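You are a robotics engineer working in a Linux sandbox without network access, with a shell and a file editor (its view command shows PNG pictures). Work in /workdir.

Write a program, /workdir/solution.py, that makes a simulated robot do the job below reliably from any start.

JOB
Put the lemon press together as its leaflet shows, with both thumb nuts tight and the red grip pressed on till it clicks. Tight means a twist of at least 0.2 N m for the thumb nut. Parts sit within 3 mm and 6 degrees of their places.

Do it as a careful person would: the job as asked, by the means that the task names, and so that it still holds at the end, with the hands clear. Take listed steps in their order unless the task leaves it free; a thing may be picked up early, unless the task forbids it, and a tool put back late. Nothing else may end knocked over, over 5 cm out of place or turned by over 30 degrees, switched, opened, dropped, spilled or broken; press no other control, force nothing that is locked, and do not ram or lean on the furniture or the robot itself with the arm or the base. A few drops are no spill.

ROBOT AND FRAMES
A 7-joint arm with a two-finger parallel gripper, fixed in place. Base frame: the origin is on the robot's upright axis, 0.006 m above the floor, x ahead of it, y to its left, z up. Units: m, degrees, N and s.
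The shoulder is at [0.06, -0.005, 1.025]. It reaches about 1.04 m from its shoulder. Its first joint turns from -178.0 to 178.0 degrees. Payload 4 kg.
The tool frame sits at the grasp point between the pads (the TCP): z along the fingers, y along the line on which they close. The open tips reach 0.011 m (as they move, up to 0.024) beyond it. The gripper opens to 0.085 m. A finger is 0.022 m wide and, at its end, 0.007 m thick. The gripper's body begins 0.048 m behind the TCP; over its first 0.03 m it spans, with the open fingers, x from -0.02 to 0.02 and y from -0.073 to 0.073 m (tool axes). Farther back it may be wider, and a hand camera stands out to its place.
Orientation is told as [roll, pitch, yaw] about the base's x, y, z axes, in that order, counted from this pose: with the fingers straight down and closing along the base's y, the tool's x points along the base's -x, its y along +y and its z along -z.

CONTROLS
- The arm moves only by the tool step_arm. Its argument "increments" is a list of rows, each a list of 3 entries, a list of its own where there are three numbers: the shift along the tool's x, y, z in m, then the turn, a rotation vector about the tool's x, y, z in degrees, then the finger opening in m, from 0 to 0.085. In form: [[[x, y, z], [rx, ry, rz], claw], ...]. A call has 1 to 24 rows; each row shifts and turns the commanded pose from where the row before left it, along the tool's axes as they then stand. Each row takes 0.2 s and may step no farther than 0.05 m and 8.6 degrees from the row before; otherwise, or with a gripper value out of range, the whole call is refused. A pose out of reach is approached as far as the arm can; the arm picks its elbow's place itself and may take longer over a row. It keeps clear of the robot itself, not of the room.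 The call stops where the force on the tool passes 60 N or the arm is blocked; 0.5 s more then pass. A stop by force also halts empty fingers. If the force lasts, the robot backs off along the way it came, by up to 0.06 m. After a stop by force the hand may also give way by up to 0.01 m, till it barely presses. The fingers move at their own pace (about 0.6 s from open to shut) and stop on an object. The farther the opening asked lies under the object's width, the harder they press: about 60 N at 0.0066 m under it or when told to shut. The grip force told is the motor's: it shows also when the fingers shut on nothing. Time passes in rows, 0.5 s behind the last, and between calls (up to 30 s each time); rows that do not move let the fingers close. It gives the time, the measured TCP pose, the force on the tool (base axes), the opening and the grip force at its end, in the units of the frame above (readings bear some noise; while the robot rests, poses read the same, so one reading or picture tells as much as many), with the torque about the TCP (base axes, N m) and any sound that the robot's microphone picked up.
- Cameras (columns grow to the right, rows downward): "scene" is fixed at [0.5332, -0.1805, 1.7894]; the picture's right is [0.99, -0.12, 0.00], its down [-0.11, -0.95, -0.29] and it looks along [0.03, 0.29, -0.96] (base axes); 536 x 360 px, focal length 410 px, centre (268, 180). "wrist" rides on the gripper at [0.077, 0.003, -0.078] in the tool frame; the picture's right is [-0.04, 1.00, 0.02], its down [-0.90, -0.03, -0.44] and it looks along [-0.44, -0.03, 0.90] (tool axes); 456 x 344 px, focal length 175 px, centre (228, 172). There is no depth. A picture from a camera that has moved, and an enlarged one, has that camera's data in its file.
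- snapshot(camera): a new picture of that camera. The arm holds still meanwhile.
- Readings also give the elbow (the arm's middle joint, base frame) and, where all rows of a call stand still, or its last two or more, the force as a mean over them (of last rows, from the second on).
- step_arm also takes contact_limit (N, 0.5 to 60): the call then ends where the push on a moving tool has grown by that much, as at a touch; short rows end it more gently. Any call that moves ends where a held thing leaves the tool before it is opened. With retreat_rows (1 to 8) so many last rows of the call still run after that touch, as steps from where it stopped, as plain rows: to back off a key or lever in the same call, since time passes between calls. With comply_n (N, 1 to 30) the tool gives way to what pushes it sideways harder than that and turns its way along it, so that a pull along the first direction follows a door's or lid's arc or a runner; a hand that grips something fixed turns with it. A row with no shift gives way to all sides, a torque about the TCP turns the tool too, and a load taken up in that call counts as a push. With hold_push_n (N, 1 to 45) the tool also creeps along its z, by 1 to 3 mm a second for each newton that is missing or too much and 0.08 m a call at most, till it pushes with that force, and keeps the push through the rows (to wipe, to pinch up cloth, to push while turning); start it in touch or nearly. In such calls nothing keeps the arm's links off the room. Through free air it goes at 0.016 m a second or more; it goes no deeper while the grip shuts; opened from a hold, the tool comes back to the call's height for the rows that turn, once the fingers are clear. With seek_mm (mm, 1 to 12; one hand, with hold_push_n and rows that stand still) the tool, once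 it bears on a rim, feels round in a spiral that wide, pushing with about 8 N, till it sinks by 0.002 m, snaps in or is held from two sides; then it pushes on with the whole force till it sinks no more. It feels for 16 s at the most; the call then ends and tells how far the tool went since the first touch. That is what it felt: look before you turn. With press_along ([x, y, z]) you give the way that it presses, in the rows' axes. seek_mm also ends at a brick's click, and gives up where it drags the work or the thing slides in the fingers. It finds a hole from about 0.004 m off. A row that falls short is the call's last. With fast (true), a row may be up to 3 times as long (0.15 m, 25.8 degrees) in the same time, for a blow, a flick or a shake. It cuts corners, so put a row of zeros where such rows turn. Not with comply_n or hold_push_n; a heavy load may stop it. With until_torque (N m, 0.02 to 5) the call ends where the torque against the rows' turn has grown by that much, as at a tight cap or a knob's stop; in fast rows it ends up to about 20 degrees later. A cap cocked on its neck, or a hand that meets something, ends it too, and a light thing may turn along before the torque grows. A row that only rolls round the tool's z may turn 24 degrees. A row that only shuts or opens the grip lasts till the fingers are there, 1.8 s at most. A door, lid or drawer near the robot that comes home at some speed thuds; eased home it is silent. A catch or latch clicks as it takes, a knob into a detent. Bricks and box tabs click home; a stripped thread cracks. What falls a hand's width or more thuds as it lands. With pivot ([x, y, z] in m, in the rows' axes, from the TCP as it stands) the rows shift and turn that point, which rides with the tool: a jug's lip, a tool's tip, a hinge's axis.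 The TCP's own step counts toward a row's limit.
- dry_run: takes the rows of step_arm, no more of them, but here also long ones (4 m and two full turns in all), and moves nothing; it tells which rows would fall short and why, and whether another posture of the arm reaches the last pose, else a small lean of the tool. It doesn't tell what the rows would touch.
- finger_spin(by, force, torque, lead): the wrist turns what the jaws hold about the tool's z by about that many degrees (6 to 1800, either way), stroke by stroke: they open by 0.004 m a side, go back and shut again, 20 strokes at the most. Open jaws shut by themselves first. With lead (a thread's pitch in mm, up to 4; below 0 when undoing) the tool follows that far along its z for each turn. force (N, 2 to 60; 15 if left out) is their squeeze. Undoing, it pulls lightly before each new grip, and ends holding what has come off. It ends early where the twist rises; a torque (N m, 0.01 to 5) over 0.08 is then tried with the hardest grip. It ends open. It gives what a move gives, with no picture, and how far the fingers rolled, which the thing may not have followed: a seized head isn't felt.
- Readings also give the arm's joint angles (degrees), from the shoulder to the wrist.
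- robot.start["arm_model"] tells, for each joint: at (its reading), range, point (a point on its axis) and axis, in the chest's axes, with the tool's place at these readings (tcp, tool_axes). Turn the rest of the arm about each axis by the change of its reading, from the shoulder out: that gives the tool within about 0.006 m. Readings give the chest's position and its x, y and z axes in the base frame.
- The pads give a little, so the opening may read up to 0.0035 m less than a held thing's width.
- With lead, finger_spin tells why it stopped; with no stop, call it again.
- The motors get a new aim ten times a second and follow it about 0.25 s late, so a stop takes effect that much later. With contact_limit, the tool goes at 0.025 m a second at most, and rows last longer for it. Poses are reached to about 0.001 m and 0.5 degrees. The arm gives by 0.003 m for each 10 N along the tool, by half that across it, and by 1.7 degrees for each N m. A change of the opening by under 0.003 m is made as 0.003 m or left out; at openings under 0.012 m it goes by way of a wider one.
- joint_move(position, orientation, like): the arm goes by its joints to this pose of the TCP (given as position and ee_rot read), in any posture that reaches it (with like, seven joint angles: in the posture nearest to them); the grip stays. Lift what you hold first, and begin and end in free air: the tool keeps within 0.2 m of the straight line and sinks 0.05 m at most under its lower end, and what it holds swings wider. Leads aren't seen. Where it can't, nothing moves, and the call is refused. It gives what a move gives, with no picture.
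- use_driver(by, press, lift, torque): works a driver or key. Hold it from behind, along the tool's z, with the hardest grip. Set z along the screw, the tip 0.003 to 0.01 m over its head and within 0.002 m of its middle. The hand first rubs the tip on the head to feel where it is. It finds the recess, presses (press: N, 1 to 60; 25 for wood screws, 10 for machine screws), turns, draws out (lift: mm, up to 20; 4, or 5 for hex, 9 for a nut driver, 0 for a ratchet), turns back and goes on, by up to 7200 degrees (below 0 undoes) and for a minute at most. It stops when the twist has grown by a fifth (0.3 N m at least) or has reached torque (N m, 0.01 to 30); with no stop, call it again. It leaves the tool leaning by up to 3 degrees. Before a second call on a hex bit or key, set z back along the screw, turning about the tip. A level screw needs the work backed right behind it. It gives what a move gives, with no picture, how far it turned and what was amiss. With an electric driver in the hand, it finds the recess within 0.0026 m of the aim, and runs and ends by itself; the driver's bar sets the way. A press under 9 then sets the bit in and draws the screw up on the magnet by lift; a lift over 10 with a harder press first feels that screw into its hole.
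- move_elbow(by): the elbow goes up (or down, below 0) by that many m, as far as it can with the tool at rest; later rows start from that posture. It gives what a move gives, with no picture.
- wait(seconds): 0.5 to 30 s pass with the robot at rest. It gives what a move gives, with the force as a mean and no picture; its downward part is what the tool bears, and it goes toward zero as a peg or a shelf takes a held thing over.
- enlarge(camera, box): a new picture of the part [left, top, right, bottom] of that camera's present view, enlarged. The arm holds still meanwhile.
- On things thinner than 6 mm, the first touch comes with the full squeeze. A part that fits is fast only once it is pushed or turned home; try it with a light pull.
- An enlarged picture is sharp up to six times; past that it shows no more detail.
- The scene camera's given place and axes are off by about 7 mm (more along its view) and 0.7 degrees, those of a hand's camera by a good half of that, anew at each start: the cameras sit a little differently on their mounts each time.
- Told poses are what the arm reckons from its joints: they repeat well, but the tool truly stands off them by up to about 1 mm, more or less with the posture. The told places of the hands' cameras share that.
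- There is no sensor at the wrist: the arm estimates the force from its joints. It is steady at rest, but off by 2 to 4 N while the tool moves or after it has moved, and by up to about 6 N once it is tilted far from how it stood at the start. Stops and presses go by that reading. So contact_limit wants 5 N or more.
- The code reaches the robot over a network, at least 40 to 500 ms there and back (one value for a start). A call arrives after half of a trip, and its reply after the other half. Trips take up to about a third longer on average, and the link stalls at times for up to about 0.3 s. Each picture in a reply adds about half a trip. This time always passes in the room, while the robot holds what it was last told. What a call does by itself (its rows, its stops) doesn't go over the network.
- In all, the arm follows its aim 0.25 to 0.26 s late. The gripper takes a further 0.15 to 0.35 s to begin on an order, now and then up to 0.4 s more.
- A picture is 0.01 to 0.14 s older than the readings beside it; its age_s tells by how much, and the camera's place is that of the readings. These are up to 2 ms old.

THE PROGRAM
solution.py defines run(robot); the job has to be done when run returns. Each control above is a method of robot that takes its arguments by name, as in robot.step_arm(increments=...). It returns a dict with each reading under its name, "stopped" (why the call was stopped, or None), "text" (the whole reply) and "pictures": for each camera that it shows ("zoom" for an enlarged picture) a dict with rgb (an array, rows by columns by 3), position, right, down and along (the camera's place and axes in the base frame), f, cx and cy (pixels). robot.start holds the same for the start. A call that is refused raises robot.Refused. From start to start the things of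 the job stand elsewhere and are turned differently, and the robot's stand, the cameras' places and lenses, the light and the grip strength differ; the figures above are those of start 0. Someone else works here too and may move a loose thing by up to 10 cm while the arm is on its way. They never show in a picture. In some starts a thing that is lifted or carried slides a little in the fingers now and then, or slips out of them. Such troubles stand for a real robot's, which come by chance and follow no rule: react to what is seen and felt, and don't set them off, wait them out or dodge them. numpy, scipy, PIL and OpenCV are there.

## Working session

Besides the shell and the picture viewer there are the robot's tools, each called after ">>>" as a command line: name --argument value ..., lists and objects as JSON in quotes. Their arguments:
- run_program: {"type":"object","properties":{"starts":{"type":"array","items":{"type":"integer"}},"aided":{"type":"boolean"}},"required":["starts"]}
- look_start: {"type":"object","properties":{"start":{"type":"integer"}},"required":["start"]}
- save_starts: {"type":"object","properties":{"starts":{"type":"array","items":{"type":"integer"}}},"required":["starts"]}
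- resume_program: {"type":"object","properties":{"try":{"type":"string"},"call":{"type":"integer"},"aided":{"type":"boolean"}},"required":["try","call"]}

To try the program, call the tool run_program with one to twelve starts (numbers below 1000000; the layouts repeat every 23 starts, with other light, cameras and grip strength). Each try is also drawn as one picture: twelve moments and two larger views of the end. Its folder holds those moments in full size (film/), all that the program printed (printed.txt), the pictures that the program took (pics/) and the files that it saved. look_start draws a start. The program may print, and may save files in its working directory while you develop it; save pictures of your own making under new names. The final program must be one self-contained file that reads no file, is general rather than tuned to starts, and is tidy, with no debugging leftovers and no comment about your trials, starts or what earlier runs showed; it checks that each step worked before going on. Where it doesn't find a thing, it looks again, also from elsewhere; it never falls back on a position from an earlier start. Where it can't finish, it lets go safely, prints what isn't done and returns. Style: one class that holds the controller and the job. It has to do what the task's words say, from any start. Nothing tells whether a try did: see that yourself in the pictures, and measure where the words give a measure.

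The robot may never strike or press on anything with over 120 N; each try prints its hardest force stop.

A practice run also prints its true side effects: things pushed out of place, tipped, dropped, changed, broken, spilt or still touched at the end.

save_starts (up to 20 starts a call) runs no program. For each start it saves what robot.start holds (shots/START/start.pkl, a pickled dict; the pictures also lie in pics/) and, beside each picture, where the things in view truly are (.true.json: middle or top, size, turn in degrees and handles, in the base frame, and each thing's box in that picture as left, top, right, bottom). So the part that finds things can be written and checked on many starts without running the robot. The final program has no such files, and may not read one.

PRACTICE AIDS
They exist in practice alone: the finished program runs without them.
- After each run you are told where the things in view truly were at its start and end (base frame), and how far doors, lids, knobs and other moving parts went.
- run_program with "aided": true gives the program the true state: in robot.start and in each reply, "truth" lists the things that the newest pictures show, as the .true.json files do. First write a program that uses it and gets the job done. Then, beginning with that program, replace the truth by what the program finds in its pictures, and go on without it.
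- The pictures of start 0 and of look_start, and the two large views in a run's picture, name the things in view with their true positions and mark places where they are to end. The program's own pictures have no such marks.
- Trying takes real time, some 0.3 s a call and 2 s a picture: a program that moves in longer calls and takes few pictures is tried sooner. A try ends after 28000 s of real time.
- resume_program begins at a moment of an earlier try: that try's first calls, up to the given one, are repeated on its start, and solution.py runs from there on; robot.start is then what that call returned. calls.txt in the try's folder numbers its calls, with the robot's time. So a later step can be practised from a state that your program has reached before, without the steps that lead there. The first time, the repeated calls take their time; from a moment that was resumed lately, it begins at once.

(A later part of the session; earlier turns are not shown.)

```bash
cd /workdir; grep -n '=====\|!!!!!\|plan\|insert\|foot' runs/035_start139/log.txt | head -30; echo; grep -n '=====\|!!!!!\|plan\|insert\|foot' runs/035_start143/log.txt | head -20; echo; grep -n '=====\|!!!!!\|plan\|insert\|foot' runs/035_start144/log.txt | head -20
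```

```text
37:===== short sleeve cpu 30
38:  plan short sleeve cost 8.758 pitch -40 open 0.034 aside False  lean 0.0 r 0.657
42:  plan short sleeve cost 8.201 pitch -40 open 0.034 aside False  lean 0.0 r 0.657
61:  insert drop 0.0
62:#92 t119 descend<insert n1 [589.8 240.2 985.2] e[ 0.3  0.  -0.7] 0.1 F[ 0 -1  0] o17.6 g30 
65:#94 t120 settle<insert n1 [593.1 234.  984.9] e[ 0.7 -0.3  1.1] 0.5 F[-1 -1 -1] o17.6 g30 
66:#95 t121 settle<insert n1 [591.7 234.5 982.5] e[-0.7  0.2 -1.3] 0.4 F[-1  0  0] o17.6 g30 
67:#96 t122 settle<insert n1 [592.7 234.7 984. ] e[0.2 0.4 0.2] 0.2 F[ 0  0 -1] o17.6 g30 
68:#97 t125 descend<insert n12 [592.1 235.1 967.4] e[-0.3  0.8  0.1] 0.3 F[-3  2 -1] o17.6 g30 
69:#98 t126 descend<insert n24 [591.7 235.6 962. ] e[ -0.7   1.4 111.3] 0.5 F[-3  2  0] o17.6 g30 {'stopped': "stopped in row 4: the force on the tool changed by as much as was asked; the commanded pose now lies on the row's line, as far along as the tool got"}
70:#99 t127 descend<insert n24 [591.6 235.7 961.6] e[ -0.8   1.5 115.7] 0.3 F[-3  2  0] o17.6 g30 {'stopped': "stopped in row 3: the force on the tool changed by as much as was asked; the commanded pose now lies on the row's line, as far along as the tool got"}
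71:#100 t129 descend<insert n24 [591.7 235.8 961.5] e[-0.7  1.6 35.5] 0.3 F[-3  2 -1] o17.6 g30 {'stopped': "stopped in row 5: the force on the tool changed by as much as was asked; the commanded pose now lies on the row's line, as far along as the tool got"}
72:#101 t130 insert<put n2 [592.1 235.  966.5] e[-0.3  0.8 -0. ] 0.3 F[-1  3 -1] o17.6 g30 
73:#102 t131 settle<insert n1 [592.2 235.  966.4] e[-0.2  0.7 -0.2] 0.4 F[-2  2  0] o17.6 g30 
74:#103 t133 descend<insert n9 [592.3 235.3 962.3] e[-0.1  0.9  7.7] 0.5 F[-3  1  0] o17.6 g30 {'stopped': "stopped in row 7: the force on the tool changed by as much as was asked; the commanded pose now lies on the row's line, as far along as the tool got"}
75:#104 t135 descend<insert n6 [592.2 235.5 961.9] e[-0.3  1.1  7.5] 0.2 F[-1  1 -1] o17.6 g30 {'stopped': "stopped in row 6: the force on the tool changed by as much as was asked; the commanded pose now lies on the row's line, as far along as the tool got"}
76:#105 t136 insert<put n2 [592.6 235.2 966.7] e[ 0.1  0.9 -0.2] 0.4 F[-2  2 -2] o17.6 g30 
77:#106 t136 settle<insert n1 [592.6 235.2 966.8] e[ 0.   1.5 -0. ] 0.5 F[-2  2 -2] o17.6 g30 
78:#107 t138 descend<insert n9 [592.1 235.3 962.9] e[-0.5  1.6  8.1] 0.4 F[-1  2 -1] o17.6 g30 {'stopped': "stopped in row 7: the force on the tool changed by as much as was asked; the commanded pose now lies on the row's line, as far along as the tool got"}
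79:#108 t140 descend<insert n6 [592.2 235.5 962.7] e[-0.4  1.8  7.9] 0.5 F[-1  2  0] o17.6 g30 {'stopped': "stopped in row 5: the force on the tool changed by as much as was asked; the commanded pose now lies on the row's line, as far along as the tool got"}
80:#109 t141 insert<put n2 [592.6 235.2 966.4] e[-0.   1.5 -1.3] 0.6 F[-2  2 -1] o17.6 g30 
81:#110 t142 settle<insert n1 [592.9 235.5 966.5] e[-0.1  0.4  0. ] 0.6 F[-3  1  0] o17.6 g30 
82:#111 t144 descend<insert n9 [592.5 235.8 962.7] e[-0.6  0.7  8.3] 0.5 F[-2  1  0] o17.6 g30 {'stopped': "stopped in row 8: the force on the tool changed by as much as was asked; the commanded pose now lies on the row's line, as far along as the tool got"}
83:#112 t146 descend<insert n6 [592.5 235.8 962.6] e[-0.6  0.7  8.1] 0.5 F[-3  1  1] o17.6 g30 {'stopped': "stopped in row 5: the force on the tool changed by as much as was asked; the commanded pose now lies on the row's line, as far along as the tool got"}
84:#113 t147 insert<put n2 [592.6 235.4 966.2] e[-0.5  0.3 -1.4] 0.6 F[-3  1 -1] o17.6 g30 
85:#114 t148 settle<insert n1 [592.1 235.2 966.3] e[0.7 1.1 0. ] 0.3 F[1 3 0] o17.6 g30 
86:#115 t150 descend<insert n9 [591.8 235.4 962.3] e[0.4 1.3 8.1] 0.4 F[0 1 0] o17.6 g30 {'stopped': "stopped in row 8: the force on the tool changed by as much as was asked; the commanded pose now lies on the row's line, as far along as the tool got"}
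87:#116 t152 descend<insert n6 [592.  235.5 961.8] e[0.6 1.3 7.5] 0.2 F[0 3 0] o17.6 g29 {'stopped': "stopped in row 6: the force on the tool changed by as much as was asked; the commanded pose now lies on the row's line, as far along as the tool got"}
88:#117 t153 insert<put n2 [591.5 235.3 965.7] e[ 0.1  1.1 -1.1] 0.3 F[ 1  2 -1] o17.6 g30 
89:#118 t153 settle<insert n1 [592.3 234.9 966.2] e[-1.3  1.3  0.5] 0.5 F[-1  3  1] o17.6 g31 

45:===== short sleeve cpu 34
46:  plan short sleeve cost 8.476 pitch -40 open 0.034 aside False  lean 0.0 r 0.276
49:  plan short sleeve cost 8.202 pitch -40 open 0.034 aside False  lean 0.0 r 0.276
69:  insert drop 0.0
70:#104 t134 descend<insert n1 [ 527.7 -169.2  978.1] e[ 0.2 -0.2 -0.2] 0.1 F[ 0 -3  1] o17.8 g46 
73:#106 t134 settle<insert n1 [ 527.8 -168.9  978.5] e[-0.   0.4  0.1] 0.3 F[ 0 -3  1] o17.8 g46 
74:#107 t138 descend<insert n12 [ 528.1 -169.7  960.1] e[ 0.3 -0.4 -0.6] 0.3 F[ 1 -2  2] o17.8 g46 
75:#108 t143 descend<insert n24 [ 528.2 -169.6  844.7] e[ 0.3 -0.3  0.1] 0.3 F[ 0 -2  4] o17.8 g45 
76:#109 t144 descend<insert n5 [ 527.6 -169.6  820. ] e[-0.2 -0.3 -0.5] 0.3 F[ 0 -1  3] o17.8 g46 
77:#110 t147 descend<insert n9 [ 527.9 -169.4  809. ] e[ 0.1 -0.2  0.6] 0.3 F[ 1 -2  2] o17.8 g46 
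78:  foot 17.602 of 18.0
85:===== short sleeve cpu 36
86:  plan short sleeve cost 26.448 pitch -70 open 0.034 aside False  lean 89.901 r 0.325
89:  plan short sleeve cost 26.112 pitch -70 open 0.034 aside False  lean 89.963 r 0.325
109:  insert drop 0.066
110:#140 t182 descend<insert n1 [ 413.5 -123.4  970.2] e[ 0.1  0.5 -0.4] 0.1 F[ 0 -3  1] o16.4 g46 
113:#142 t183 settle<insert n1 [ 413.5 -123.8  970.7] e[ 0.3 -0.1  0.2] 0.2 F[ 0 -3  1] o16.4 g46 
114:#143 t186 descend<insert n12 [ 413.4 -123.7  953.3] e[ 0.2 -0.   0.6] 0.2 F[ 0 -3  2] o16.4 g46 
115:#144 t189 descend<insert n15 [ 413.3 -123.2  878.5] e[ 0.1  0.5 -0.4] 0.3 F[ 1 -3  2] o16.4 g46 
116:#145 t192 descend<insert n8 [ 413.2 -123.4  867.8] e[ 0.   0.3 -0.1] 0.2 F[ 0 -2  1] o16.4 g46 

54:===== short sleeve cpu 39
55:  plan short sleeve cost 8.262 pitch -40 open 0.034 aside False  lean 0.0 r 0.601
58:  plan short sleeve cost 7.979 pitch -40 open 0.034 aside False  lean 0.0 r 0.601
77:  insert drop 0.0
78:#115 t136 descend<insert n1 [587.8 132.2 997.2] e[ 0.   0.1 -0.1] 0.1 F[2 2 3] o17.3 g23 
81:#117 t136 settle<insert n1 [587.8 132.2 997.5] e[0.3 0.2 0.4] 0.2 F[2 2 3] o17.3 g23 
82:#118 t140 descend<insert n13 [588.  132.5 978.7] e[ 0.5  0.6 -0.3] 0.2 F[2 1 3] o17.3 g22 
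83:#119 t145 descend<insert n24 [587.5 132.3 861.3] e[-0.   0.4 -0.2] 0.2 F[1 2 3] o17.3 g23 
84:#120 t147 descend<insert n6 [587.7 132.1 832.2] e[0.2 0.2 0. ] 0.2 F[2 2 3] o17.3 g23 
85:#121 t149 descend<insert n9 [587.8 132.2 821.1] e[0.2 0.3 1.3] 0.2 F[1 2 7] o17.3 g23 
86:  foot 17.789 of 18.0
93:===== short sleeve cpu 41
94:  plan short sleeve cost 8.12 pitch -40 open 0.034 aside False  lean 0.0 r 0.473
97:  plan short sleeve cost 7.998 pitch -40 open 0.034 aside False  lean 0.0 r 0.472
104:!!!!! short sleeve RuntimeError('the fingers did not get round it')
106:  plan short sleeve cost 10.428 pitch -40 open 0.034 aside False  lean 0.0 r 0.472
109:  plan short sleeve cost 9.979 pitch -40 open 0.034 aside False  lean 0.0 r 0.471
129:  insert drop 0.0
130:#162 t200 descend<insert n1 [714.1 162.5 996.2] e[ 0.2  0.2 -0. ] 0.1 F[1 2 3] o18.4 g25 
133:#164 t201 settle<insert n1 [713.8 162.2 996.3] e[-0.1 -0.3  0.3] 0.4 F[0 2 3] o18.4 g25 
```

```bash
cd /workdir; S="s/{'stopped': \"stopped in row \([0-9]*\): the force on the tool changed.*/TOUCH\1/"; sed -n '38,69p;100,150p' runs/035_start139/log.txt | sed "$S" | cut -c1-170
```

```text
  plan short sleeve cost 8.758 pitch -40 open 0.034 aside False  lean 0.0 r 0.657
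#69 t95 travel<inspect n24 [243.4 662.6 879.7] e[-0.8  0.1  0.6] 0.2 F[0 0 0] o33.6 g0 [ 54  62 -10  48 -33  74 -78] 
#70 t96 travel<inspect n2 [243.8 662.6 879.2] e[-0.4  0.1  0.1] 0.1 F[0 0 1] o33.6 g0 [ 54  62 -10  48 -33  74 -78] 
#72 t98 travel<inspect n4 [204.  592.8 879.2] e[-0.3 -0.4  0. ] 0.1 F[0 1 1] o33.6 g0 [ 51  52 -12  73 -35  62 -70] 
  plan short sleeve cost 8.201 pitch -40 open 0.034 aside False  lean 0.0 r 0.657
#74 t100 travel<take n5 [223.9 627.7 831.9] e[-0.3 -0.  -0.1] 0.2 F[ 0  1 -1] o33.6 g0 [ 52  60 -11  63 -34  64 -71] 
  sight_loose.fit short sleeve p49 d=[-0.   0.2  0. ] r=[0. 0. 0.] lean 0 sup 0.82 weak 0.74 ev 69 vs truth [0.8 0.2 0.5] tilt 0
#76 t101 settle<take n1 [224.  627.7 832.2] e[-0.1 -0.2  0.1] 0.1 F[ 0  1 -1] o33.6 g0 
#77 t104 descend<take n9 [224.2 628.  799.5] e[0.1 0.1 0.4] 0.1 F[1 3 1] o33.6 g0 
  sight_loose.fit short sleeve p50 d=[-0.1 -0.1 -0.1] r=[0. 0. 0.] lean 0 sup 0.78 weak 0.31 ev 57 vs truth [0.7 0.2 0.5] tilt 0
#79 t105 set_claw<take n1 [224.2 627.9 799.5] e[ 0.1 -0.   0.4] 0.1 F[1 3 1] o17.6 g30 
#80 t106 lift<take n2 [224.2 627.9 811.8] e[0.1 0.  0.7] 0.2 F[ 2  2 -1] o17.6 g30 
#81 t107 lift<take n3 [224.  627.7 839.8] e[-0.1 -0.2  0.7] 0.1 F[ 0 -1  0] o17.6 g30 
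  sight_held.fit short sleeve p51 d=[ 0.  -0.3  0.1] r=[-0.  0.  0.] lean 0 sup 0.78 weak 0.61 ev 44 vs truth [ 0.7  0.4 -0.3] tilt 0
  sight_held.best_fit short sleeve p51 d=[ 1.4 -0.2 -1.6] r=[-0.2  5.9  0.2] lean 6 sup 0.82 weak 0.68 ev 37 vs truth [ 0.1  0.8 -0. ] tilt 0
#83 t113 travel<sight_seat n23 [548.8 219.3 990. ] e[-0.4 -0.7 -0.3] 0.2 F[-1 -2  0] o17.6 g30 [  4  43   0  68 -37  88 -60] 
#86 t115 travel<sight_seat n7 [629.6 259.5 990.4] e[-0.1 -0.7  0.2] 0.2 F[0 0 0] o17.6 g30 [  7  56   0  39 -38  98 -71] 
  sight_seat.fit base p55 d=[ 0.4  0.1 -0.4] r=[ 0.  0. -0.] lean 0 sup 0.48 weak 0.41 ev 637 vs truth [0.2 0.7 0.2] tilt 0
  sight_seat.fit rod p55 d=[-0.1  0.2 -0.2] r=[0. 0. 0.] lean 0 sup 0.44 weak 0.37 ev 56 
  sight_held.fit short sleeve p56 d=[-0.   0.   0.1] r=[-0.1 -0.1  0.1] lean 1 sup 0.70 weak 0.58 ev 39 vs truth [0.1 0.8 0.2] tilt 0
  sight_held.best_fit short sleeve p56 d=[0.5 0.  1.2] r=[-0.4  5.9  0.3] lean 6 sup 0.77 weak 0.65 ev 44 vs truth [-1.1  3.7 -1. ] tilt 0
#90 t118 travel<put n6 [589.3 240.1 989.9] e[-0.4 -0.3  0. ] 0.3 F[ 0  0 -1] o17.6 g30 [  6  49   0  55 -37  92 -65] 
  put.fit base p57 d=[ 0.2 -0.4  0.1] r=[0. 0. 0.] lean 0 sup 0.56 weak 0.40 ev 231 vs truth [0.3 0.3 0.3] tilt 0
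  insert drop 0.0
#92 t119 descend<insert n1 [589.8 240.2 985.2] e[ 0.3  0.  -0.7] 0.1 F[ 0 -1  0] o17.6 g30 
  sight_held.fit short sleeve p58 d=[ 0.  -0.2 -0.1] r=[ 0. -0. -0.] lean 1 sup 0.65 weak 0.52 ev 37 vs truth [-0.   0.3  0.1] tilt 0
  sight_held.best_fit short sleeve p58 d=[ 0.7 -0.1  0.8] r=[-0.2  6.   0.2] lean 6 sup 0.75 weak 0.69 ev 42 vs truth [-1.2  3.1 -1.1] tilt 0
#94 t120 settle<insert n1 [593.1 234.  984.9] e[ 0.7 -0.3  1.1] 0.5 F[-1 -1 -1] o17.6 g30 
#95 t121 settle<insert n1 [591.7 234.5 982.5] e[-0.7  0.2 -1.3] 0.4 F[-1  0  0] o17.6 g30 
#96 t122 settle<insert n1 [592.7 234.7 984. ] e[0.2 0.4 0.2] 0.2 F[ 0  0 -1] o17.6 g30 
#97 t125 descend<insert n12 [592.1 235.1 967.4] e[-0.3  0.8  0.1] 0.3 F[-3  2 -1] o17.6 g30 
#98 t126 descend<insert n24 [591.7 235.6 962. ] e[ -0.7   1.4 111.3] 0.5 F[-3  2  0] o17.6 g30 TOUCH4
#129 t169 insert<put n2 [591.4 234.9 966.8] e[-0.4  1.9 -0.2] 0.3 F[ 0  4 -2] o17.6 g31 
#130 t170 settle<insert n1 [592.9 235.4 967. ] e[-1.2  0.5  0.2] 0.7 F[-3  0  0] o17.6 g30 
#131 t172 descend<insert n9 [592.7 235.4 963.2] e[-1.4  0.5  8.4] 0.7 F[-2  1  1] o17.6 g30 TOUCH6
#132 t174 descend<insert n6 [592.5 235.3 963.1] e[-1.6  0.4  8.1] 0.6 F[-2  0  1] o17.6 g30 TOUCH5
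#133 t175 insert<put n2 [593.1 235.4 967.1] e[-1.   0.5 -1. ] 0.8 F[-4  2 -3] o17.6 g29 
#134 t176 settle<insert n1 [591.5 234.9 967.1] e[ 0.8 -0.1 -0. ] 0.3 F[ 1  3 -2] o17.6 g30 
#135 t178 descend<insert n9 [591.6 235.3 962. ] e[0.9 0.2 6.9] 0.5 F[ 1  2 -2] o17.6 g30 TOUCH9
#136 t180 descend<insert n5 [591.9 235.6 961.9] e[1.1 0.6 6.8] 0.2 F[ 0  3 -1] o17.6 g30 TOUCH5
#137 t180 insert<put n2 [591.4 235.1 966.4] e[ 0.6  0.1 -0.5] 0.2 F[ 0  2 -3] o17.6 g30 
#138 t181 settle<insert n1 [592.5 234.3 967.4] e[-0.8  1.7  1. ] 0.5 F[-1  4 -1] o17.6 g30 
#139 t183 descend<insert n9 [592.1 234.9 963.7] e[-1.2  2.2  9.3] 0.7 F[ 0  1 -2] o17.6 g31 TOUCH7
#140 t185 descend<insert n6 [592.1 235.  963.5] e[-1.3  2.3  8.1] 0.7 F[ 0  1 -1] o17.6 g30 TOUCH5
#141 t186 insert<put n2 [592.  234.7 968.3] e[-1.4  2.1 -0.2] 0.6 F[-1 -1 -1] o17.6 g30 
#142 t187 settle<insert n1 [592.5 235.5 968.2] e[-0.6 -0.8 -0.2] 0.6 F[-2 -6  0] o17.6 g30 
#143 t189 descend<insert n9 [592.1 235.5 965.2] e[-1.  -0.9  8.8] 0.4 F[ 0 -2 -1] o17.6 g30 TOUCH8
#144 t191 descend<insert n7 [592.  235.6 962.7] e[-1.1 -0.8  6.6] 0.4 F[ 0 -1 -1] o17.6 g30 TOUCH6
#145 t193 descend<insert n5 [591.9 235.7 962.6] e[-1.3 -0.7  6.4] 0.4 F[-1  0  0] o17.6 g30 TOUCH5
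!!!!! short sleeve RuntimeError('it does not go into its seat')
#146 t194 travel<sight_seat n6 [551.9 213.4 989.2] e[-0.5 -0.5 -0.2] 0.4 F[ 2 -1  0] o17.6 g30 [  0  46  -3  66 -39  91 -58] 
#149 t197 travel<sight_seat n7 [632.6 254.2 989.3] e[-0.2 -0.  -0.1] 0.4 F[ 0 -1 -2] o17.6 g30 [  4  60  -3  36 -40 101 -70] 
  sight_seat.fit base p62 d=[ 0.1 -0.1  0. ] r=[ 0.   0.  -0.1] lean 0 sup 0.46 weak 0.40 ev 579 vs truth [0.3 0.6 0.2] tilt 0
  sight_seat.fit rod p62 d=[-0.   0.2 -0. ] r=[0. 0. 0.] lean 0 sup 0.44 weak 0.28 ev 54 
  sight_held.fit short sleeve p63 d=[-0.2  0.   0.1] r=[-0. -0.  0.] lean 1 sup 0.76 weak 0.63 ev 43 vs truth [-0.9  3.3 -1.1] tilt 6
  sight_held.best_fit short sleeve p63 d=[-0.3  0.   0.4] r=[-0.1 -0.   0.1] lean 1 sup 0.77 weak 0.67 ev 44 vs truth [-0.9  3.5 -1.1] tilt 6
#153 t199 travel<put n6 [592.2 233.6 989.7] e[-0.5 -0.4  0.3] 0.2 F[-1 -1 -1] o17.6 g30 [  2  52  -3  54 -39  94 -64] 
  put.fit base p64 d=[-0.  -0.4  0.3] r=[0.  0.  0.1] lean 0 sup 0.54 weak 0.37 ev 217 vs truth [0.3 0.2 0.5] tilt 0
  insert drop 0.0
#155 t200 descend<insert n1 [592.4 233.7 984.9] e[-0.  -0.1 -0.4] 0.1 F[-2 -1 -1] o17.6 g30 
  sight_held.fit short sleeve p65 d=[-0.1 -0.2 -0. ] r=[ 0. -0. -0.] lean 1 sup 0.75 weak 0.62 ev 43 vs truth [-1.4  4.2 -0.7] tilt 6
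  sight_held.best_fit short sleeve p65 d=[-0.1 -0.2  0. ] r=[ 0.  0. -0.] lean 1 sup 0.75 weak 0.62 ev 42 vs truth [-1.4  4.2 -0.7] tilt 6
#157 t201 settle<insert n1 [592.4 233.8 985. ] e[-0.4 -0.1 -0. ] 0.2 F[-2 -1 -1] o17.6 g30 
#158 t202 settle<insert n1 [593.3 233.8 985.1] e[ 0.5 -0.1  0. ] 0.2 F[-1 -1 -1] o17.6 g30 
#159 t205 descend<insert n12 [592.2 235.1 968.1] e[-0.7  1.2  0.7] 0.2 F[-3  2  0] o17.6 g30 
#160 t207 descend<insert n24 [591.7 235.9 961.7] e[ -1.2   2.  111.4] 0.3 F[-4  1  0] o17.6 g31 TOUCH4
#161 t208 descend<insert n24 [591.6 235.8 961.6] e[ -1.3   1.9 115.7] 0.2 F[-3  1  1] o17.6 g30 TOUCH3
#162 t210 descend<insert n24 [591.6 235.8 961.5] e[-1.3  1.9 35.9] 0.2 F[-3  2  1] o17.6 g30 TOUCH5
#163 t211 insert<put n2 [592.3 235.1 966.3] e[-0.6  1.2 -0.2] 0.2 F[-3  1  0] o17.6 g30 
#164 t211 settle<insert n1 [592.4 235.  966.3] e[-0.5  1.1 -0.1] 0.3 F[-4  1  0] o17.6 g30 
#165 t214 descend<insert n9 [592.  235.4 962.1] e[-0.9  1.4  7.7] 0.3 F[-3  1  0] o17.6 g30 TOUCH8
#166 t215 descend<insert n6 [592.  235.5 962. ] e[-0.9  1.5  7.7] 0.3 F[-4 -1  1] o17.6 g29 TOUCH5
#167 t216 insert<put n2 [592.3 235.5 966. ] e[-0.6  1.5 -1. ] 0.3 F[-3  2 -2] o17.6 g30 
#168 t217 settle<insert n1 [592.3 235.3 966. ] e[-0.6  2.   0. ] 0.2 F[-3  3 -1] o17.6 g30 
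#169 t219 descend<insert n9 [592.1 235.5 962. ] e[-0.8  2.2  8.1] 0.2 F[-2  2 -1] o17.6 g30 TOUCH8
#170 t221 descend<insert n6 [592.1 235.7 961.7] e[-0.8  2.3  7.7] 0.3 F[-2  2 -1] o17.6 g30 TOUCH6
#171 t222 insert<put n2 [592.2 235.  966.3] e[-0.7  1.6 -0.4] 0.2 F[-2  2 -2] o17.6 g30 
#172 t223 settle<insert n1 [592.5 235.2 966.3] e[-0.9  0.6 -0.1] 0.3 F[-2  1  0] o17.6 g30 
#173 t225 descend<insert n9 [592.  235.3 962.7] e[-1.4  0.6  8.3] 0.2 F[-2  1  1] o17.6 g30 TOUCH7
#174 t226 descend<insert n6 [591.8 235.4 962.3] e[-1.6  0.7  8. ] 0.1 F[-4  0  0] o17.6 g30 TOUCH5
#175 t228 insert<put n2 [592.6 235.1 966.7] e[-0.8  0.4 -0.6] 0.2 F[-3  1 -2] o17.6 g30 
#176 t228 settle<insert n1 [592.1 234.9 966.6] e[ 0.3  1.1 -0.1] 0.2 F[-1  2 -1] o17.6 g31 
#177 t231 descend<insert n9 [591.6 235.3 961.8] e[-0.2  1.5  7.1] 0.5 F[ 0  2 -2] o17.6 g30 TOUCH9
```

```bash
cd /workdir; S="s/{'stopped': \"stopped in row \([0-9]*\): the force on the tool changed.*/TOUCH\1/"; sed -n '117,150p' runs/035_start143/log.txt | sed "$S" | cut -c1-170; echo; sed -n '94,150p' runs/035_start144/log.txt | sed "$S" | cut -c1-170; cat /tmp/v7.py
```

```text
  foot 88.121 of 18.0
#146 t193 set_claw<release n1 [ 413.1 -123.4  867.8] e[-0.1  0.3 -0.1] 0.3 F[ 0 -2  1] o22.4 g0 
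#147 t194 draw_off<release n5 [ 413.3 -123.3  902. ] e[0.1 0.4 0.4] 0.3 F[ 0 -3  1] o22.4 g0 
#148 t196 travel<check_seat n6 [ 443.7 -156.8  945.5] e[-0.1 -0.2 -0.2] 0.3 F[-1 -2  0] o22.4 g0 [  4  58   1  72  39 110  32] 
#150 t198 travel<check_seat n5 [382.5 -90.3 946.2] e[-0.   0.4  0.5] 0.1 F[ 1 -4  1] o22.4 g0 [ 10  52  -1  85  32 108  21] 
  check_seat.measure short sleeve p80 d=[0. 0. 0.] r=[0. 0. 0.] lean 0 sup 0.00 weak 0.00 ev 0 vs truth [-1.4  0.4  0.2] tilt 0
  check_seat.measure short sleeve p80 d=[-3.8  4.8 -0.1] r=[-0.   0.1  0.1] lean 1 sup 0.25 weak 0.03 ev 8 vs truth [-4.6  5.6 66.3] tilt 0
#152 t202 travel<look_round n17 [ 269.5 -301.9 1019.3] e[ 0.  -0.3 -0.4] 0.2 F[-1  1  1] o22.4 g0 [-70  17  -8  93  -9  80 134] 
#154 t204 travel<look_round n5 [ 381.2 -344.7 1019.5] e[-0.1  0.6 -0.2] 0.4 F[0 0 2] o22.4 g0 [-60  30  -9  74  -8  84 122] 
#156 t206 travel<look_round n5 [ 417.3 -252.3 1019.6] e[-0.3 -0.1 -0. ] 0.2 F[-2 -1  1] o22.4 g0 [-52  24 -11  84 -10  78 113] 
#158 t208 travel<look_round n5 [ 306.  -208.3 1019.5] e[ 0.1  0.2 -0.2] 0.2 F[-3 -1  2] o22.4 g0 [-61  10 -10 103 -12  75 124] 
#160 t209 travel<look_round n5 [ 342.2 -115.1 1019.8] e[-0.1  0.3  0.1] 0.2 F[-4  0  1] o22.4 g0 [-52   4 -15 109 -14  71 110] 
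#162 t211 travel<look_round n6 [ 454.4 -159.3 1020.1] e[ 0.3 -0.2  0.4] 0.2 F[-2  0  0] o22.4 g0 [-44  20 -16  90 -10  73 101] 
  review.fit ring bridge p86 d=[0. 0. 0.] r=[0. 0. 0.] lean 0 sup 0.00 weak 0.00 ev 0 vs truth [-0.9  0.4 -0.5] tilt 0
  review.fit crossbar p86 d=[0. 0. 0.] r=[0. 0. 0.] lean 0 sup 0.00 weak 0.00 ev 0 vs truth [-1.2 -0.4  0.4] tilt 0
  review.fit pip strainer p86 d=[-0.  -0.1  1. ] r=[-0.8  0.5 -0. ] lean 1 sup 0.59 weak 0.54 ev 180 vs truth [0.2 0.4 1.1] tilt 0
  review.fit domed plunger p86 d=[-0.   0.1  0.3] r=[ 0.   0.3 -0. ] lean 0 sup 0.64 weak 0.53 ev 410 vs truth [ 0.3  1.  -0.3] tilt 0
  review.fit steel beaker p86 d=[ 0.7 -0.9 -0. ] r=[0.5 0.1 0. ] lean 0 sup 0.52 weak 0.47 ev 197 vs truth [ 0.8 -0.8 -0.3] tilt 0
  review.fit palm grip p86 d=[ 0.3  0.1 -0.4] r=[0.7 0.6 0. ] lean 1 sup 0.70 weak 0.61 ev 47 vs truth [ 0.3  0.5 -1.4] tilt 0
  review.fit reamer cone p86 d=[ 0.4 -0.1 -0.2] r=[-0.5 -0.5  0. ] lean 1 sup 0.69 weak 0.65 ev 124 vs truth [-0.2  0.6  0.5] tilt 0
  review.fit guide bush p86 d=[0.5 0.2 0.2] r=[0.2 0.3 0. ] lean 0 sup 0.32 weak 0.29 ev 35 vs truth [ 0.9  1.4 -0.4] tilt 0
  review.fit thumb nut p86 d=[0. 0. 0.] r=[0. 0. 0.] lean 0 sup 0.00 weak 0.00 ev 0 vs truth [-1.5  0.7 -0.5] tilt 0
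  review.fit thumb nut p86 d=[0. 0. 0.] r=[0. 0. 0.] lean 0 sup 0.00 weak 0.00 ev 0 vs truth [-0.7  0.7 -2.1] tilt 0
  review.fit long sleeve p86 d=[-0.4  0.2  0.1] r=[-0. -0. -0.] lean 0 sup 0.45 weak 0.40 ev 3 vs truth [-1.3 -0.1 -0.6] tilt 0
  review.fit long sleeve p86 d=[0. 0. 0.] r=[0. 0. 0.] lean 0 sup 0.00 weak 0.00 ev 0 vs truth [-1.3 -0.2 -1.3] tilt 0
  finds short sleeve p86 least 0.15 cpu 39 lean 0 merit 0.26 vs truth [-0.7  0.2  0.2] tilt 0
#164 t215 travel<look_round n8 [ 269.6 -302.6 1020.7] e[ 0.3 -0.5  1. ] 0.1 F[-1  2  1] o22.4 g0 [-70  17  -7  93  -9  80 134] 
#166 t217 travel<look_round n5 [ 380.9 -346.  1019.3] e[-0.2 -0.1 -0.4] 0.0 F[ 0  2 -1] o22.4 g0 [-62  30 -11  74  -8  84 122] 
#168 t218 travel<look_round n5 [ 417.5 -253.1 1019.9] e[-0.1 -0.2  0.2] 0.0 F[-3  1  2] o22.4 g0 [-54  24 -13  84  -9  78 112] 
#170 t220 travel<look_round n6 [ 306.2 -209.  1019.5] e[ 0.3 -0.  -0.1] 0.1 F[-1  0  1] o22.4 g0 [-63  10 -12 103 -12  75 124] 
#172 t222 travel<look_round n5 [ 342.3 -115.6 1019.1] e[-0.2  0.3 -0.5] 0.2 F[-2 -1  1] o22.4 g0 [-53   5 -17 109 -14  71 110] 
#174 t224 travel<look_round n6 [ 454.1 -160.4 1018.7] e[-0.  -0.7 -1. ] 0.0 F[-2  0  0] o22.4 g0 [-46  20 -18  90  -9  73 100] 
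  finds short sleeve p92 least 0.4 cpu 41 lean 0 merit 0.53 vs truth [-0.8  0.2 -0.5] tilt 0
!!!!! short sleeve RuntimeError('it does not show in its seat')

  plan short sleeve cost 8.12 pitch -40 open 0.034 aside False  lean 0.0 r 0.473
#128 t160 travel<inspect n11 [419.2 245.4 892.8] e[-0.3 -0.   0.1] 0.3 F[2 2 2] o34.9 g0 [66 44 19 86 20 76 47] 
#130 t161 travel<inspect n5 [497.2 266.1 893.2] e[0.4 0.  0.5] 0.2 F[1 0 1] o34.9 g0 [59 52 20 70 19 82 55] 
  plan short sleeve cost 7.998 pitch -40 open 0.034 aside False  lean 0.0 r 0.472
#132 t163 travel<take n5 [457.8 253.4 847.6] e[-0.7 -0.2 -0. ] 0.3 F[3 2 2] o34.9 g0 [62 52 19 80 19 74 48] 
  sight_loose.fit short sleeve p75 d=[ 0.4  0.2 -0.1] r=[0. 0. 0.] lean 0 sup 0.75 weak 0.62 ev 63 vs truth [ 0.6 -0.5 -0.1] tilt 0
#134 t164 settle<take n1 [459.3 253.7 846.7] e[ 0.4 -0.2 -0.8] 0.3 F[2 2 2] o34.9 g0 
#135 t167 descend<take n9 [459.4 253.8 822.1] e[ 0.5 -0.1  7. ] 0.4 F[0 2 3] o34.9 g0 TOUCH9
#136 t168 descend<take n2 [459.8 254.2 822.2] e[0.9 0.4 7.9] 0.7 F[0 2 1] o34.9 g0 TOUCH2
#137 t169 set_claw<take n1 [459.4 253.7 822.1] e[ 0.5 -0.1 -0.1] 0.4 F[0 2 4] o34.9 g0 
!!!!! short sleeve RuntimeError('the fingers did not get round it')
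#138 t171 rise<carry_out n10 [ 458.6  254.2 1019.6] e[-0.3  0.3  0.4] 0.3 F[1 1 0] o34.9 g0 
  plan short sleeve cost 10.428 pitch -40 open 0.034 aside False  lean 0.0 r 0.472
#139 t176 travel<inspect n21 [461.4 285.1 893.7] e[-0.3  0.2 -0.6] 0.2 F[2 2 1] o34.9 g0 [ 38  62  25  46 -26 113  -5] 
#141 t178 travel<inspect n5 [482.2 207.2 893.8] e[-0.1 -0.4 -0.6] 0.2 F[1 2 0] o34.9 g0 [ 32  62  28  48 -23 114   4] 
  plan short sleeve cost 9.979 pitch -40 open 0.034 aside False  lean 0.0 r 0.471
#143 t180 travel<take n5 [471.  246.8 847.6] e[ 0.3  0.  -0.1] 0.3 F[2 1 0] o34.9 g0 [ 35  66  26  48 -25 110   0] 
  sight_loose.fit short sleeve p78 d=[ 0.2 -0.1 -0. ] r=[0. 0. 0.] lean 0 sup 0.79 weak 0.71 ev 67 vs truth [-0.5 -0.1  0.1] tilt 0
#145 t181 settle<take n1 [471.2 246.9 847.7] e[ 0.4  0.2 -0. ] 0.3 F[2 1 0] o34.9 g0 
#146 t184 descend<take n9 [471.3 246.6 814.3] e[ 0.5 -0.1 -0.3] 0.3 F[2 1 2] o34.9 g0 
  sight_loose.fit short sleeve p79 d=[-0.  -0.2 -0.3] r=[0. 0. 0.] lean 0 sup 0.80 weak 0.63 ev 60 vs truth [-0.6 -0.3 -0.2] tilt 0
#148 t186 set_claw<take n1 [471.2 246.3 815. ] e[ 0.4 -0.4  0.4] 0.3 F[2 0 1] o18.4 g25 
#149 t187 lift<take n2 [470.9 246.4 826.7] e[ 0.1 -0.3  0.1] 0.2 F[ 2  0 -1] o18.4 g25 
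#150 t188 lift<take n3 [471.  246.2 854.7] e[ 0.2 -0.5  0.1] 0.2 F[ 2  0 -2] o18.4 g25 
  sight_held.fit short sleeve p80 d=[-0.8 -0.1 -0.1] r=[ 0. -0. -0.] lean 0 sup 0.63 weak 0.43 ev 37 vs truth [-1.1 -0.7  0.1] tilt 0
  sight_held.best_fit short sleeve p80 d=[-0.2 -0.1  0.9] r=[ 0.  6. -0.] lean 6 sup 0.78 weak 0.72 ev 45 vs truth [-4.3 -1.5 -1.2] tilt 0
#152 t194 travel<sight_seat n24 [ 724.1  195.6 1011.3] e[-0.3 -0.1  0.9] 0.2 F[0 1 2] o18.4 g25 [41 54 25 42 20 80 91] 
#153 t195 travel<sight_seat n5 [748.3 190.3 999.6] e[-0.2 -0.5 -0.6] 0.4 F[1 2 3] o18.4 g24 [43 56 28 46 24 72 96] 
#156 t197 travel<sight_seat n7 [ 680.1  132.  1000.4] e[ 0.2 -0.6  0.2] 0.2 F[1 2 2] o18.4 g24 [48 43 30 74 29 59 90] 
  sight_seat.fit base p84 d=[-0.   0.4  0.1] r=[0.  0.  0.2] lean 0 sup 0.46 weak 0.39 ev 245 vs truth [ 1.  -1.1  0.8] tilt 0
  sight_seat.fit rod p84 d=[-0.2  0.3  0.1] r=[0. 0. 0.] lean 0 sup 0.47 weak 0.45 ev 59 
  sight_held.fit short sleeve p85 d=[ 0.   0.1 -0.1] r=[ 0.  0. -0.] lean 0 sup 0.70 weak 0.60 ev 41 vs truth [ 4.  -3.2 -0.5] tilt 6
  sight_held.best_fit short sleeve p85 d=[ 0.8  0.3 -3.6] r=[-0.1  0.1  0.1] lean 0 sup 0.74 weak 0.52 ev 33 vs truth [ 2.  -0.8  1.4] tilt 6
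#160 t200 travel<put n6 [ 713.9  162.2 1000.6] e[-0.  -0.3  0.4] 0.4 F[2 2 2] o18.4 g24 [45 49 28 61 27 65 93] 
  put.fit base p86 d=[ 0.3 -0.3 -0.1] r=[ 0.  0. -0.] lean 0 sup 0.55 weak 0.19 ev 94 vs truth [ 1.3 -1.4  0.7] tilt 0
  insert drop 0.0
#162 t200 descend<insert n1 [714.1 162.5 996.2] e[ 0.2  0.2 -0. ] 0.1 F[1 2 3] o18.4 g25 
  sight_held.fit short sleeve p87 d=[-0.  -0.1  0.1] r=[ 0. -0. -0.] lean 0 sup 0.67 weak 0.55 ev 39 vs truth [ 3.6 -3.8 -1. ] tilt 6
  sight_held.best_fit short sleeve p87 d=[ 0.7  0.1 -3.2] r=[-0.1 -0.   0.1] lean 0 sup 0.73 weak 0.46 ev 33 vs truth [ 1.8 -1.5  0.9] tilt 6
#164 t201 settle<insert n1 [713.8 162.2 996.3] e[-0.1 -0.3  0.3] 0.4 F[0 2 3] o18.4 g25 
#165 t202 settle<insert n1 [713.9 162.8 996.4] e[-0.1  0.3  0.3] 0.5 F[0 1 3] o18.4 g25 
#166 t203 settle<insert n1 [714.1 162.9 996.6] e[0.1 0.4 0.5] 0.4 F[0 1 2] o18.4 g25 
#167 t206 descend<insert n13 [714.7 162.4 977.2] e[ 0.8 -0.1 -0.4] 0.4 F[2 2 3] o18.4 g25 
#168 t212 descend<insert n24 [714.9 162.5 859.6] e[ 0.9 -0.  -0.7] 0.2 F[3 2 4] o18.4 g25 
#169 t213 descend<insert n6 [714.8 162.7 830.6] e[ 0.9  0.2 -0.4] 0.3 F[3 3 3] o18.4 g25 
#170 t216 descend<insert n9 [715.  162.9 818.8] e[ 1.1  0.4 -0.1] 0.3 F[1 2 3] o18.4 g25 
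  foot 16.68 of 18.0
#171 t217 set_claw<release n1 [715.  162.9 818.8] e[ 1.1  0.4 -0.1] 0.3 F[1 2 3] o23.8 g0 
#172 t218 draw_off<release n5 [713.7 162.4 852. ] e[-0.3 -0.1 -0.4] 0.3 F[2 2 1] o23.8 g0 
#173 t220 travel<check_seat n8 [748.  191.7 966.1] e[-0.1 -0.  -0.4] 0.3 F[1 1 2] o23.8 g0 [44 57 27 50 25 69 93] 
#175 t222 travel<check_seat n5 [680.3 133.4 966.9] e[0.5 0.2 0.4] 0.2 F[2 2 1] o23.8 g0 [48 45 30 76 30 55 87] 
  check_seat.measure short sleeve p89 d=[-2.3  3.4 -0. ] r=[-0. -0.  0.] lean 0 sup 0.66 weak 0.55 ev 109 vs truth [ 0.4 -1.5  0.1] tilt 0
  check_seat.measure short sleeve p89 d=[-3.2  2.8  1.3] r=[0.1 0.1 0.1] lean 0 sup 0.66 weak 0.55 ev 110 vs truth [ 0.4 -1.5  0.1] tilt 0
===== steel beaker cpu 45
  plan steel beaker cost 1.515 pitch 0 open 0.069 aside False  lean 0.0 r 0.627
#177 t226 travel<inspect n16 [ 624.  -170.6  886.6] e[-0.3 -0.1 -0.8] 0.2 F[2 1 2] o68.4 g0 [-10  46  13  68 -10  67 114] 
#179 t228 travel<inspect n5 [ 704.2 -170.3  887.2] e[-0.2  0.2 -0.2] 0.2 F[1 1 0] o68.4 g0 [-10  58  14  42 -12  81 110] 
exec(open('/workdir/tools/common.py').read())
ims=[]
for a in sys.argv[1:]:
    run,*idx=a.split(','); L=loadlog(run)
    for i in idx: ims.append(label(draw([],logview(L[int(i)]),.7),f'{run} {i} '+L[int(i)]['tag']))
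    del L
mosaic(ims,4)
```

```bash
cd /workdir; cat tools/common.py; cat src/20_vision.py
```

```text
import glob,pickle,sys,os
os.environ.setdefault('OPENBLAS_NUM_THREADS','1')
exec(compile(''.join(open(f).read() for f in sorted(glob.glob('/workdir/src/*.py'))),'ALL','exec'))
_mv=make_view
def make_view(p,m): return _mv({'load':[],**p},m)
np.set_printoptions(suppress=True,linewidth=170,precision=4)
def oldviews(run,mount):
    L=pickle.load(open(run+'/log.pkl','rb'))
    out=[]
    for v in L:
        v=dict(v,tool=frame(v['tp'],v['tR']),opening=.085); w=make_view(v,np.array(mount)*1e-3); w.tag=v['tag']; w.truth=v['truth']; out.append(w)
    return out
def draw(things,view,sc=1.0,others=(),gain=True,crop=None,size=300):
    im=view.rgb[:,:,::-1].astype(np.float32)
    if gain: im=255*np.clip(im/np.percentile(im,99.5),0,1)**.7
    im=im.astype(np.uint8); o=np.zeros(2)
    if crop is not None:
        u=project(view,to_world(crop,crop.solid.skin[:,:3]))[0]; u=np.clip(u,0,im.shape[1::-1]); h=max((u.max(0)-u.min(0)).max()*.65,12); o=(u.max(0)+u.min(0))/2-h; sc=size/2/h
        im=cv2.warpAffine(im,np.array([[sc,0,(.5-o[0])*sc-.5],[0,sc,(.5-o[1])*sc-.5]]),(size,size),flags=cv2.INTER_CUBIC)
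    else: im=cv2.resize(im,None,fx=sc,fy=sc,interpolation=cv2.INTER_CUBIC)
    for t in things:
        m=edge_matches(t,view,1*MM,others)
        if m is None: continue
        ok=(m.quality*np.exp(-.5*(m.offset/np.hypot(.6*m.size,t.rough)[:,None])**2)).max(1)
        for p,k in zip(m.pixels,ok):
            q=np.round((p+.5-o)*sc-.5).astype(int); cv2.rectangle(im,tuple(map(int,q)),tuple(map(int,q+(1 if im.shape[0]>400 else 0))),(0,255,0) if k>.35 else (255,0,255),-1)
    return im
def mosaic(ims,cols,out='/workdir/pics/m.png'):
    H=max(i.shape[0] for i in ims); W=max(i.shape[1] for i in ims)
    m=np.zeros(((len(ims)+cols-1)//cols*H,cols*W,3),np.uint8)
    for k,i in enumerate(ims): m[k//cols*H:k//cols*H+i.shape[0],k%cols*W:k%cols*W+i.shape[1]]=i
    cv2.imwrite(out,m)
def label(im,s):
    cv2.putText(im,s,(3,12),0,0.42,(0,0,0),3); cv2.putText(im,s,(3,12),0,0.42,(0,255,255),1); return im
def shapefit(build,par,free,groups,iters=5,rough=.2*MM,fd=None):
    """groups: list of (pose, views, scale); fits shape params `free` and each group's xyz+yaw"""
    par=dict(par); fd=leeway(4,4,0,3) if fd is None else fd
    T=[SimpleNamespace(solid=build(SimpleNamespace(**par)),pose=g[0],scale=g[2],rough=rough) for g in groups]
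    T=[fit(t,g[1],fd,4*MM) for t,g in zip(T,groups)]; p0=np.array([par[k] for k in free],float); nf=len(fd)
    for it in range(iters):
        sg=max(rough*1.2,1.2*MM*.55**it); obs=[]
        for gi,(t,g) in enumerate(zip(T,groups)):
            for v in g[1]:
                m=edge_matches(t,v,3*sg,())
                if m is None: continue
                w=m.quality*np.exp(-.5*(m.offset/sg)**2); k=w.argmax(1); i=np.arange(len(k)); ok=w[i,k]>.15
                obs.append((gi,v,(m.pixels+m.normal*(m.offset[i,k]/m.size)[:,None])[ok],m.pixels[ok],m.normal[ok],np.sqrt(w[i,k]*m.weight)[ok],m.size[ok]))
        def state(x):
            q=dict(par); q.update({k:par[k]+d for k,d in zip(free,x)}); S=build(SimpleNamespace(**q)); out=[]
            for gi,t in enumerate(T):
                c=x[len(free)+nf*gi:][:nf]@fd/4
                out.append(SimpleNamespace(solid=S,pose=frame(t.pose[:3,3]+c[:3],spin(c[3:6])@t.pose[:3,:3]),scale=t.scale,rough=rough))
            return q,out
        def res(x):
            q,TT=state(x); r=[(np.array([q[k] for k in free])-p0)*.15,x[len(free):]*.05]
            for gi,v,u,u0,n,w,sz in obs:
                t=TT[gi]; P,A,W=edges_seen(t.solid,to_local(t,v.eye)); pp=project(v,to_world(t,P))[0]; a=unit(project(v,to_world(t,P+A*1e-4))[0]-pp)
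                j=cKDTree(pp).query(u0,k=6)[1]; nn=a[j][...,::-1]*[1,-1]; d=((pp[j]-u0[:,None])*nn).sum(2); cs=(nn*n[:,None]).sum(2)
                b=(abs(d)+.1*np.linalg.norm(pp[j]-u0[:,None],axis=2)+20*(1-abs(cs))).argmin(1); i=np.arange(len(b))
                d=(d*np.sign(cs))[i,b]*sz/MM; d[abs(d)>.25]=0
                r.append(w*(d-((u-u0)*n).sum(1)*sz/MM))
            return np.concatenate(r)
        x=np.zeros(len(free)+nf*len(T)); r0=res(x)
        J=np.array([(res(x+.1*e)-r0)/.1 for e in np.eye(len(x))]).T
        x=-np.linalg.lstsq(J,r0,rcond=None)[0]; par,T=state(x)
    T=[fit(t,g[1],fd,1*MM) for t,g in zip(T,groups)]
    print({k:round(float(par[k]),2) for k in free},'rms %.2f'%np.sqrt(np.mean(r0**2)),[(t.pose[:3,3].round(4).tolist(),round(float(t.support),2)) for t in T])
    return par,T
SURVEYS=['/workdir/runs/007_start0','/workdir/runs/006_start24']+['/workdir/runs/007_start%d'%i for i in range(2,12)]
REL=[1,.965,.9856,.9715,.9912,.9658,1.0062,.9453,.9965,.9453,.9839,.9537]
def survey(i):
    run=SURVEYS[i]; L=pickle.load(open(run+'/log.pkl','rb')); m,P=pickle.load(open(run+'/cal.pkl','rb'))
    V=[make_view(p,m) for p in L]
    for v,p in zip(V,L): v.tag=p['tag']
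    return V,P,truethings(alltruth(L),.977*REL[i])
def truethings(truth,s):
    T=[]
    for n,ts in truth.items():
        n=n.replace('lemon press ','')
        if n in KINDS:
            for t in ts:
                h=KINDS[n].height*s; th=make_thing(n,frame([*t['centre'][:2],(t['centre'][2]-h/2+t['foot_top_z'][0]+t['foot_top_z'][1]-h)/3],turn('z',t['yaw'])),s); th.tilt=t['tilt']; th.t=t; T.append(th)
    return T
def alltruth(L):
    tr={}
    for p in L:
        for n,ts in p['truth'].items():
            if len(ts)>=len(tr.get(n,[])): tr[n]=ts
    return tr
def loadlog(run):
    if not os.path.exists(run): run=glob.glob('/workdir/runs/*'+run.replace('_','_start'))[0]
    return pickle.load(open(run+'/log.pkl','rb'))
def logpic(p): return dict(p,rgb=cv2.imdecode(p['rgb'],1)) if p['rgb'].ndim<3 else p
def logview(p,mount=None):
    v=make_view(logpic(p),p['mount'] if mount is None else mount); v.tag=p['tag']; v.truth=p['truth']
    for k in ('held','press','loose'): setattr(v,k,[make_thing(*t) for t in p.get(k,[])])
    return v
# ---------------------------------------------------------------- pictures

def project(view, points):
    """Pixel places and depths of points of the base frame."""
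    local = (points - view.eye) @ view.axes.T
    depth = np.maximum(local[..., 2:], 1e-3)
    return view.f * local[..., :2] / depth + view.centre, depth[..., 0]


def ray_of(view, pixels):
    flat = (pixels - view.centre) / view.f
    return unit(np.c_[flat, np.ones(len(flat))] @ view.axes)


def in_picture(view, pixels, border=2):
    size = np.array(view.rgb.shape[1::-1])
    return ((pixels > border) & (pixels < size - 1 - border)).all(-1)


def sample(image, pixels):
    """Values of an image at a two-dimensional array of pixel places."""
    return cv2.remap(image, pixels.astype(np.float32), None, cv2.INTER_LINEAR)


def camera_pose(picture):
    return frame(picture["position"],
                 np.c_[picture["right"], picture["down"], picture["along"]])


def carried(view, tool):
    """A view's camera as it would stand with the tool at this pose."""
    change = tool @ inv(view.tool)
    return altered(view, eye=apply(change, view.eye), tool=tool,
                   axes=view.axes @ change[:3, :3].T)


def make_view(picture, mount):
    """A picture with its camera's data, corrected by the error of the mount.

    Its contrast holds the products xx, xy and yy of the colour gradient, in
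    units of the picture's own grain.
    """
    axes = camera_pose(picture)[:3, :3].T
    rgb = np.ascontiguousarray(picture["rgb"], np.uint8)
    tone = cv2.GaussianBlur(rgb.astype(np.float32), (0, 0), 0.8)
    light = 32 * (cv2.GaussianBlur(tone, (0, 0), 6) + 30)
    dx, dy = (cv2.Scharr(tone, -1, *way) / light for way in ((1, 0), (0, 1)))
    contrast = np.dstack([(a * b).sum(2)
                          for a, b in ((dx, dx), (dx, dy), (dy, dy))])
    grain = np.percentile((contrast[..., 0] + contrast[..., 2])[::3, ::3], 35)
    return SimpleNamespace(
        rgb=rgb, white=np.percentile(tone[::4, ::4].max(2), 90) + 1,
        contrast=contrast / np.float32(max(grain, 1e-5)),
        eye=picture["position"] + mount[3:] @ axes,
        axes=spin(mount[:3]) @ axes, f=picture["f"],
        centre=np.array([picture["cx"], picture["cy"]]) - 0.5,
        tool=picture["tool"], opening=picture["opening"], load=picture["load"])


def in_sight(view, points, others=()):
    """Which points are in the picture, and not behind the hand or others."""
    seen = in_picture(view, project(view, points)[0])
    to_tool = inv(view.tool)
    start, eye = apply(to_tool, points)[:, None], apply(to_tool, view.eye)
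    boxes = np.vstack([finger_boxes(view.opening), BODY_BOXES[:2]])
    near, far = ((boxes[:, side] + grow - start) / (eye - start + 1e-12)
                 for side, grow in ((0, -0.6 * MM), (1, 0.6 * MM)))
    enter, leave = np.minimum(near, far).max(2), np.maximum(near, far).min(2)
    seen &= ~((enter < leave) & (leave > 0)).any(1)
    lifted = points + unit(view.eye - points) * 1.5 * MM
    for other in [*others, *view.load]:
        if seen.any():
            seen[seen] = ~other.solid.hides(to_local(other, lifted[seen]),
                                            to_local(other, view.eye))
    return seen


def lines_of(thing, eye):
    """A thing's edges as an eye sees them, in the base frame. Those that are
    faint while it stands and mirrors the table show well when it lies."""
    points, along, weight = edges_seen(thing.solid, to_local(thing, eye))
    return (to_world(thing, points), along @ thing.pose[:3, :3].T,
            weight ** (1 if lean(thing.pose) < 60 else 0.2))


def edge_matches(thing, view, reach, others):
    """The model's visible edge points and the picture's edges near each."""
    points, along, weight = lines_of(thing, view.eye)
    seen = in_sight(view, points, others)
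    if seen.sum() < 8:
        return None
    points, along, weight = points[seen], along[seen], weight[seen]
    pixels, depth = project(view, points)
    size = depth / view.f
    ahead = (project(view, points + along * 0.1 * MM)[0] - pixels) / (0.1 * MM)
    weight = weight * np.clip(np.linalg.norm(ahead, axis=1) * size, 0.05, 1)
    ahead = unit(ahead)
    normal = ahead[:, ::-1] * [1, -1]
    span = int(np.clip(reach / np.median(size), 4, 60))
    steps = np.arange(-span - 1, span + 2)
    places = pixels[:, None] + steps[:, None] * normal[:, None]
    xx, xy, yy = np.mean([sample(view.contrast, places + d * ahead[:, None])
                          for d in (-1.5, 0, 1.5)], axis=0).transpose(2, 0, 1)
    nx, ny = normal.T[:, :, None]
    across = np.maximum(nx * nx * xx + 2 * nx * ny * xy + ny * ny * yy, 0)
    quality = across / (across + 8) * (across / (xx + yy + 1e-6)) ** 6
    slope = np.sqrt(across)
    left, middle, right = slope[:, :-2], slope[:, 1:-1], slope[:, 2:]
    strongest = cv2.dilate(middle, np.ones((1, 7), np.uint8)) + 1e-6
    quality = (quality[:, 1:-1] * (middle >= left) * (middle > right)
               * np.minimum(1, 2.5 * middle / strongest) ** 2)
    offset = steps[1:-1] + np.clip(
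        0.5 * (left - right) / (left - 2 * middle + right - 1e-9), -0.5, 0.5)
    best = np.argsort(-quality, axis=1)[:, :8]
    plane = np.c_[normal, -(normal * (pixels - view.centre)).sum(1) / view.f]
    gradient = plane @ view.axes
    arm = points - thing.pose[:3, 3]
    return SimpleNamespace(
        offset=np.take_along_axis(offset, best, 1) * size[:, None],
        quality=np.take_along_axis(quality, best, 1), size=size, weight=weight,
        pixels=pixels, normal=normal,
        jacobian=np.c_[gradient, np.cross(arm, gradient),
                       (arm * gradient).sum(1)])


def fit(thing, views, freedom, reach=4 * MM, others=()):
    """The thing moved so that its edges lie on those of the pictures.

    Each row of freedom is one likely error of the given pose: a shift, a turn
    about the thing's origin and a change of size. The result's support is the
    share of its visible edges that the pictures show, weakest that share in
    the worst direction, evidence their amount, and odds that amount less what
    the other edges tell against it.
    """
    thing = altered(thing, support=0.0, weakest=0.0, evidence=0.0, odds=0.0)
    outline = skin_of(thing)[::7]
    views = [v for v in views if in_picture(v, project(v, outline)[0]).any()]
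    gone = np.zeros(len(freedom))
    for blur in (reach / 2, reach / 4, reach / 10, 0):
        found = [edge_matches(thing, view, 2.5 * blur + 0.8 * MM, others)
                 for view in views]
        found = [match for match in found if match]
        if not found:
            return thing
        offset, quality, size, weight, jacobian = (
            np.concatenate([getattr(match, name) for match in found])
            for name in ("offset", "quality", "size", "weight", "jacobian"))
        jacobian = jacobian @ freedom.T
        sharp = np.hypot(0.6 * size, thing.rough)
        step = np.zeros(len(freedom))
        for shrink in np.linspace(1, 0.5, 7):
            sigma = np.hypot(sharp, blur * shrink)
            miss = (offset - (jacobian @ step)[:, None]) / sigma[:, None]
            vote = quality * np.exp(-0.5 * miss ** 2)
            total = vote.sum(1) + 1e-9
            aim = (vote * offset).sum(1) / total
            trust = 0.1 * weight * total / (total + 0.25) / sigma ** 2
            stiffness = (jacobian.T * trust) @ jacobian + np.eye(len(step))
            step = np.linalg.solve(stiffness, jacobian.T @ (trust * aim) - gone)
        gone += step
        change = step @ freedom
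        thing.pose = frame(thing.pose[:3, 3] + change[:3],
                           spin(change[3:6]) @ thing.pose[:3, :3])
        thing.scale *= 1 + change[6]
    thing.evidence = weight @ vote.max(1)
    thing.support = thing.evidence / weight.sum()
    thing.odds = thing.evidence - 0.45 * weight.sum()
    ways = np.concatenate([match.jacobian[:, :3] for match in found])
    shown, expected = ((ways.T * weight * share) @ ways + least * np.eye(3)
                       for share, least in ((vote.max(1), 0.1), (1, 0.2)))
    thing.weakest = eigvalsh(shown, expected)[0]
    return thing


def leeway(shift, rise, tilt=0.0, yaw=0.0, size=0.0, pivot=(0, 0, 0)):
    """Freedom for a fit: mm sideways and up, degrees about a pivot, size."""
    spread = np.r_[np.array([shift, shift, rise]) * MM,
                   np.radians([tilt, tilt, yaw]), size]
    freedom = np.diag(spread)[spread > 0]
    freedom[:, :3] += np.cross(pivot, freedom[:, 3:6])
    return freedom
```

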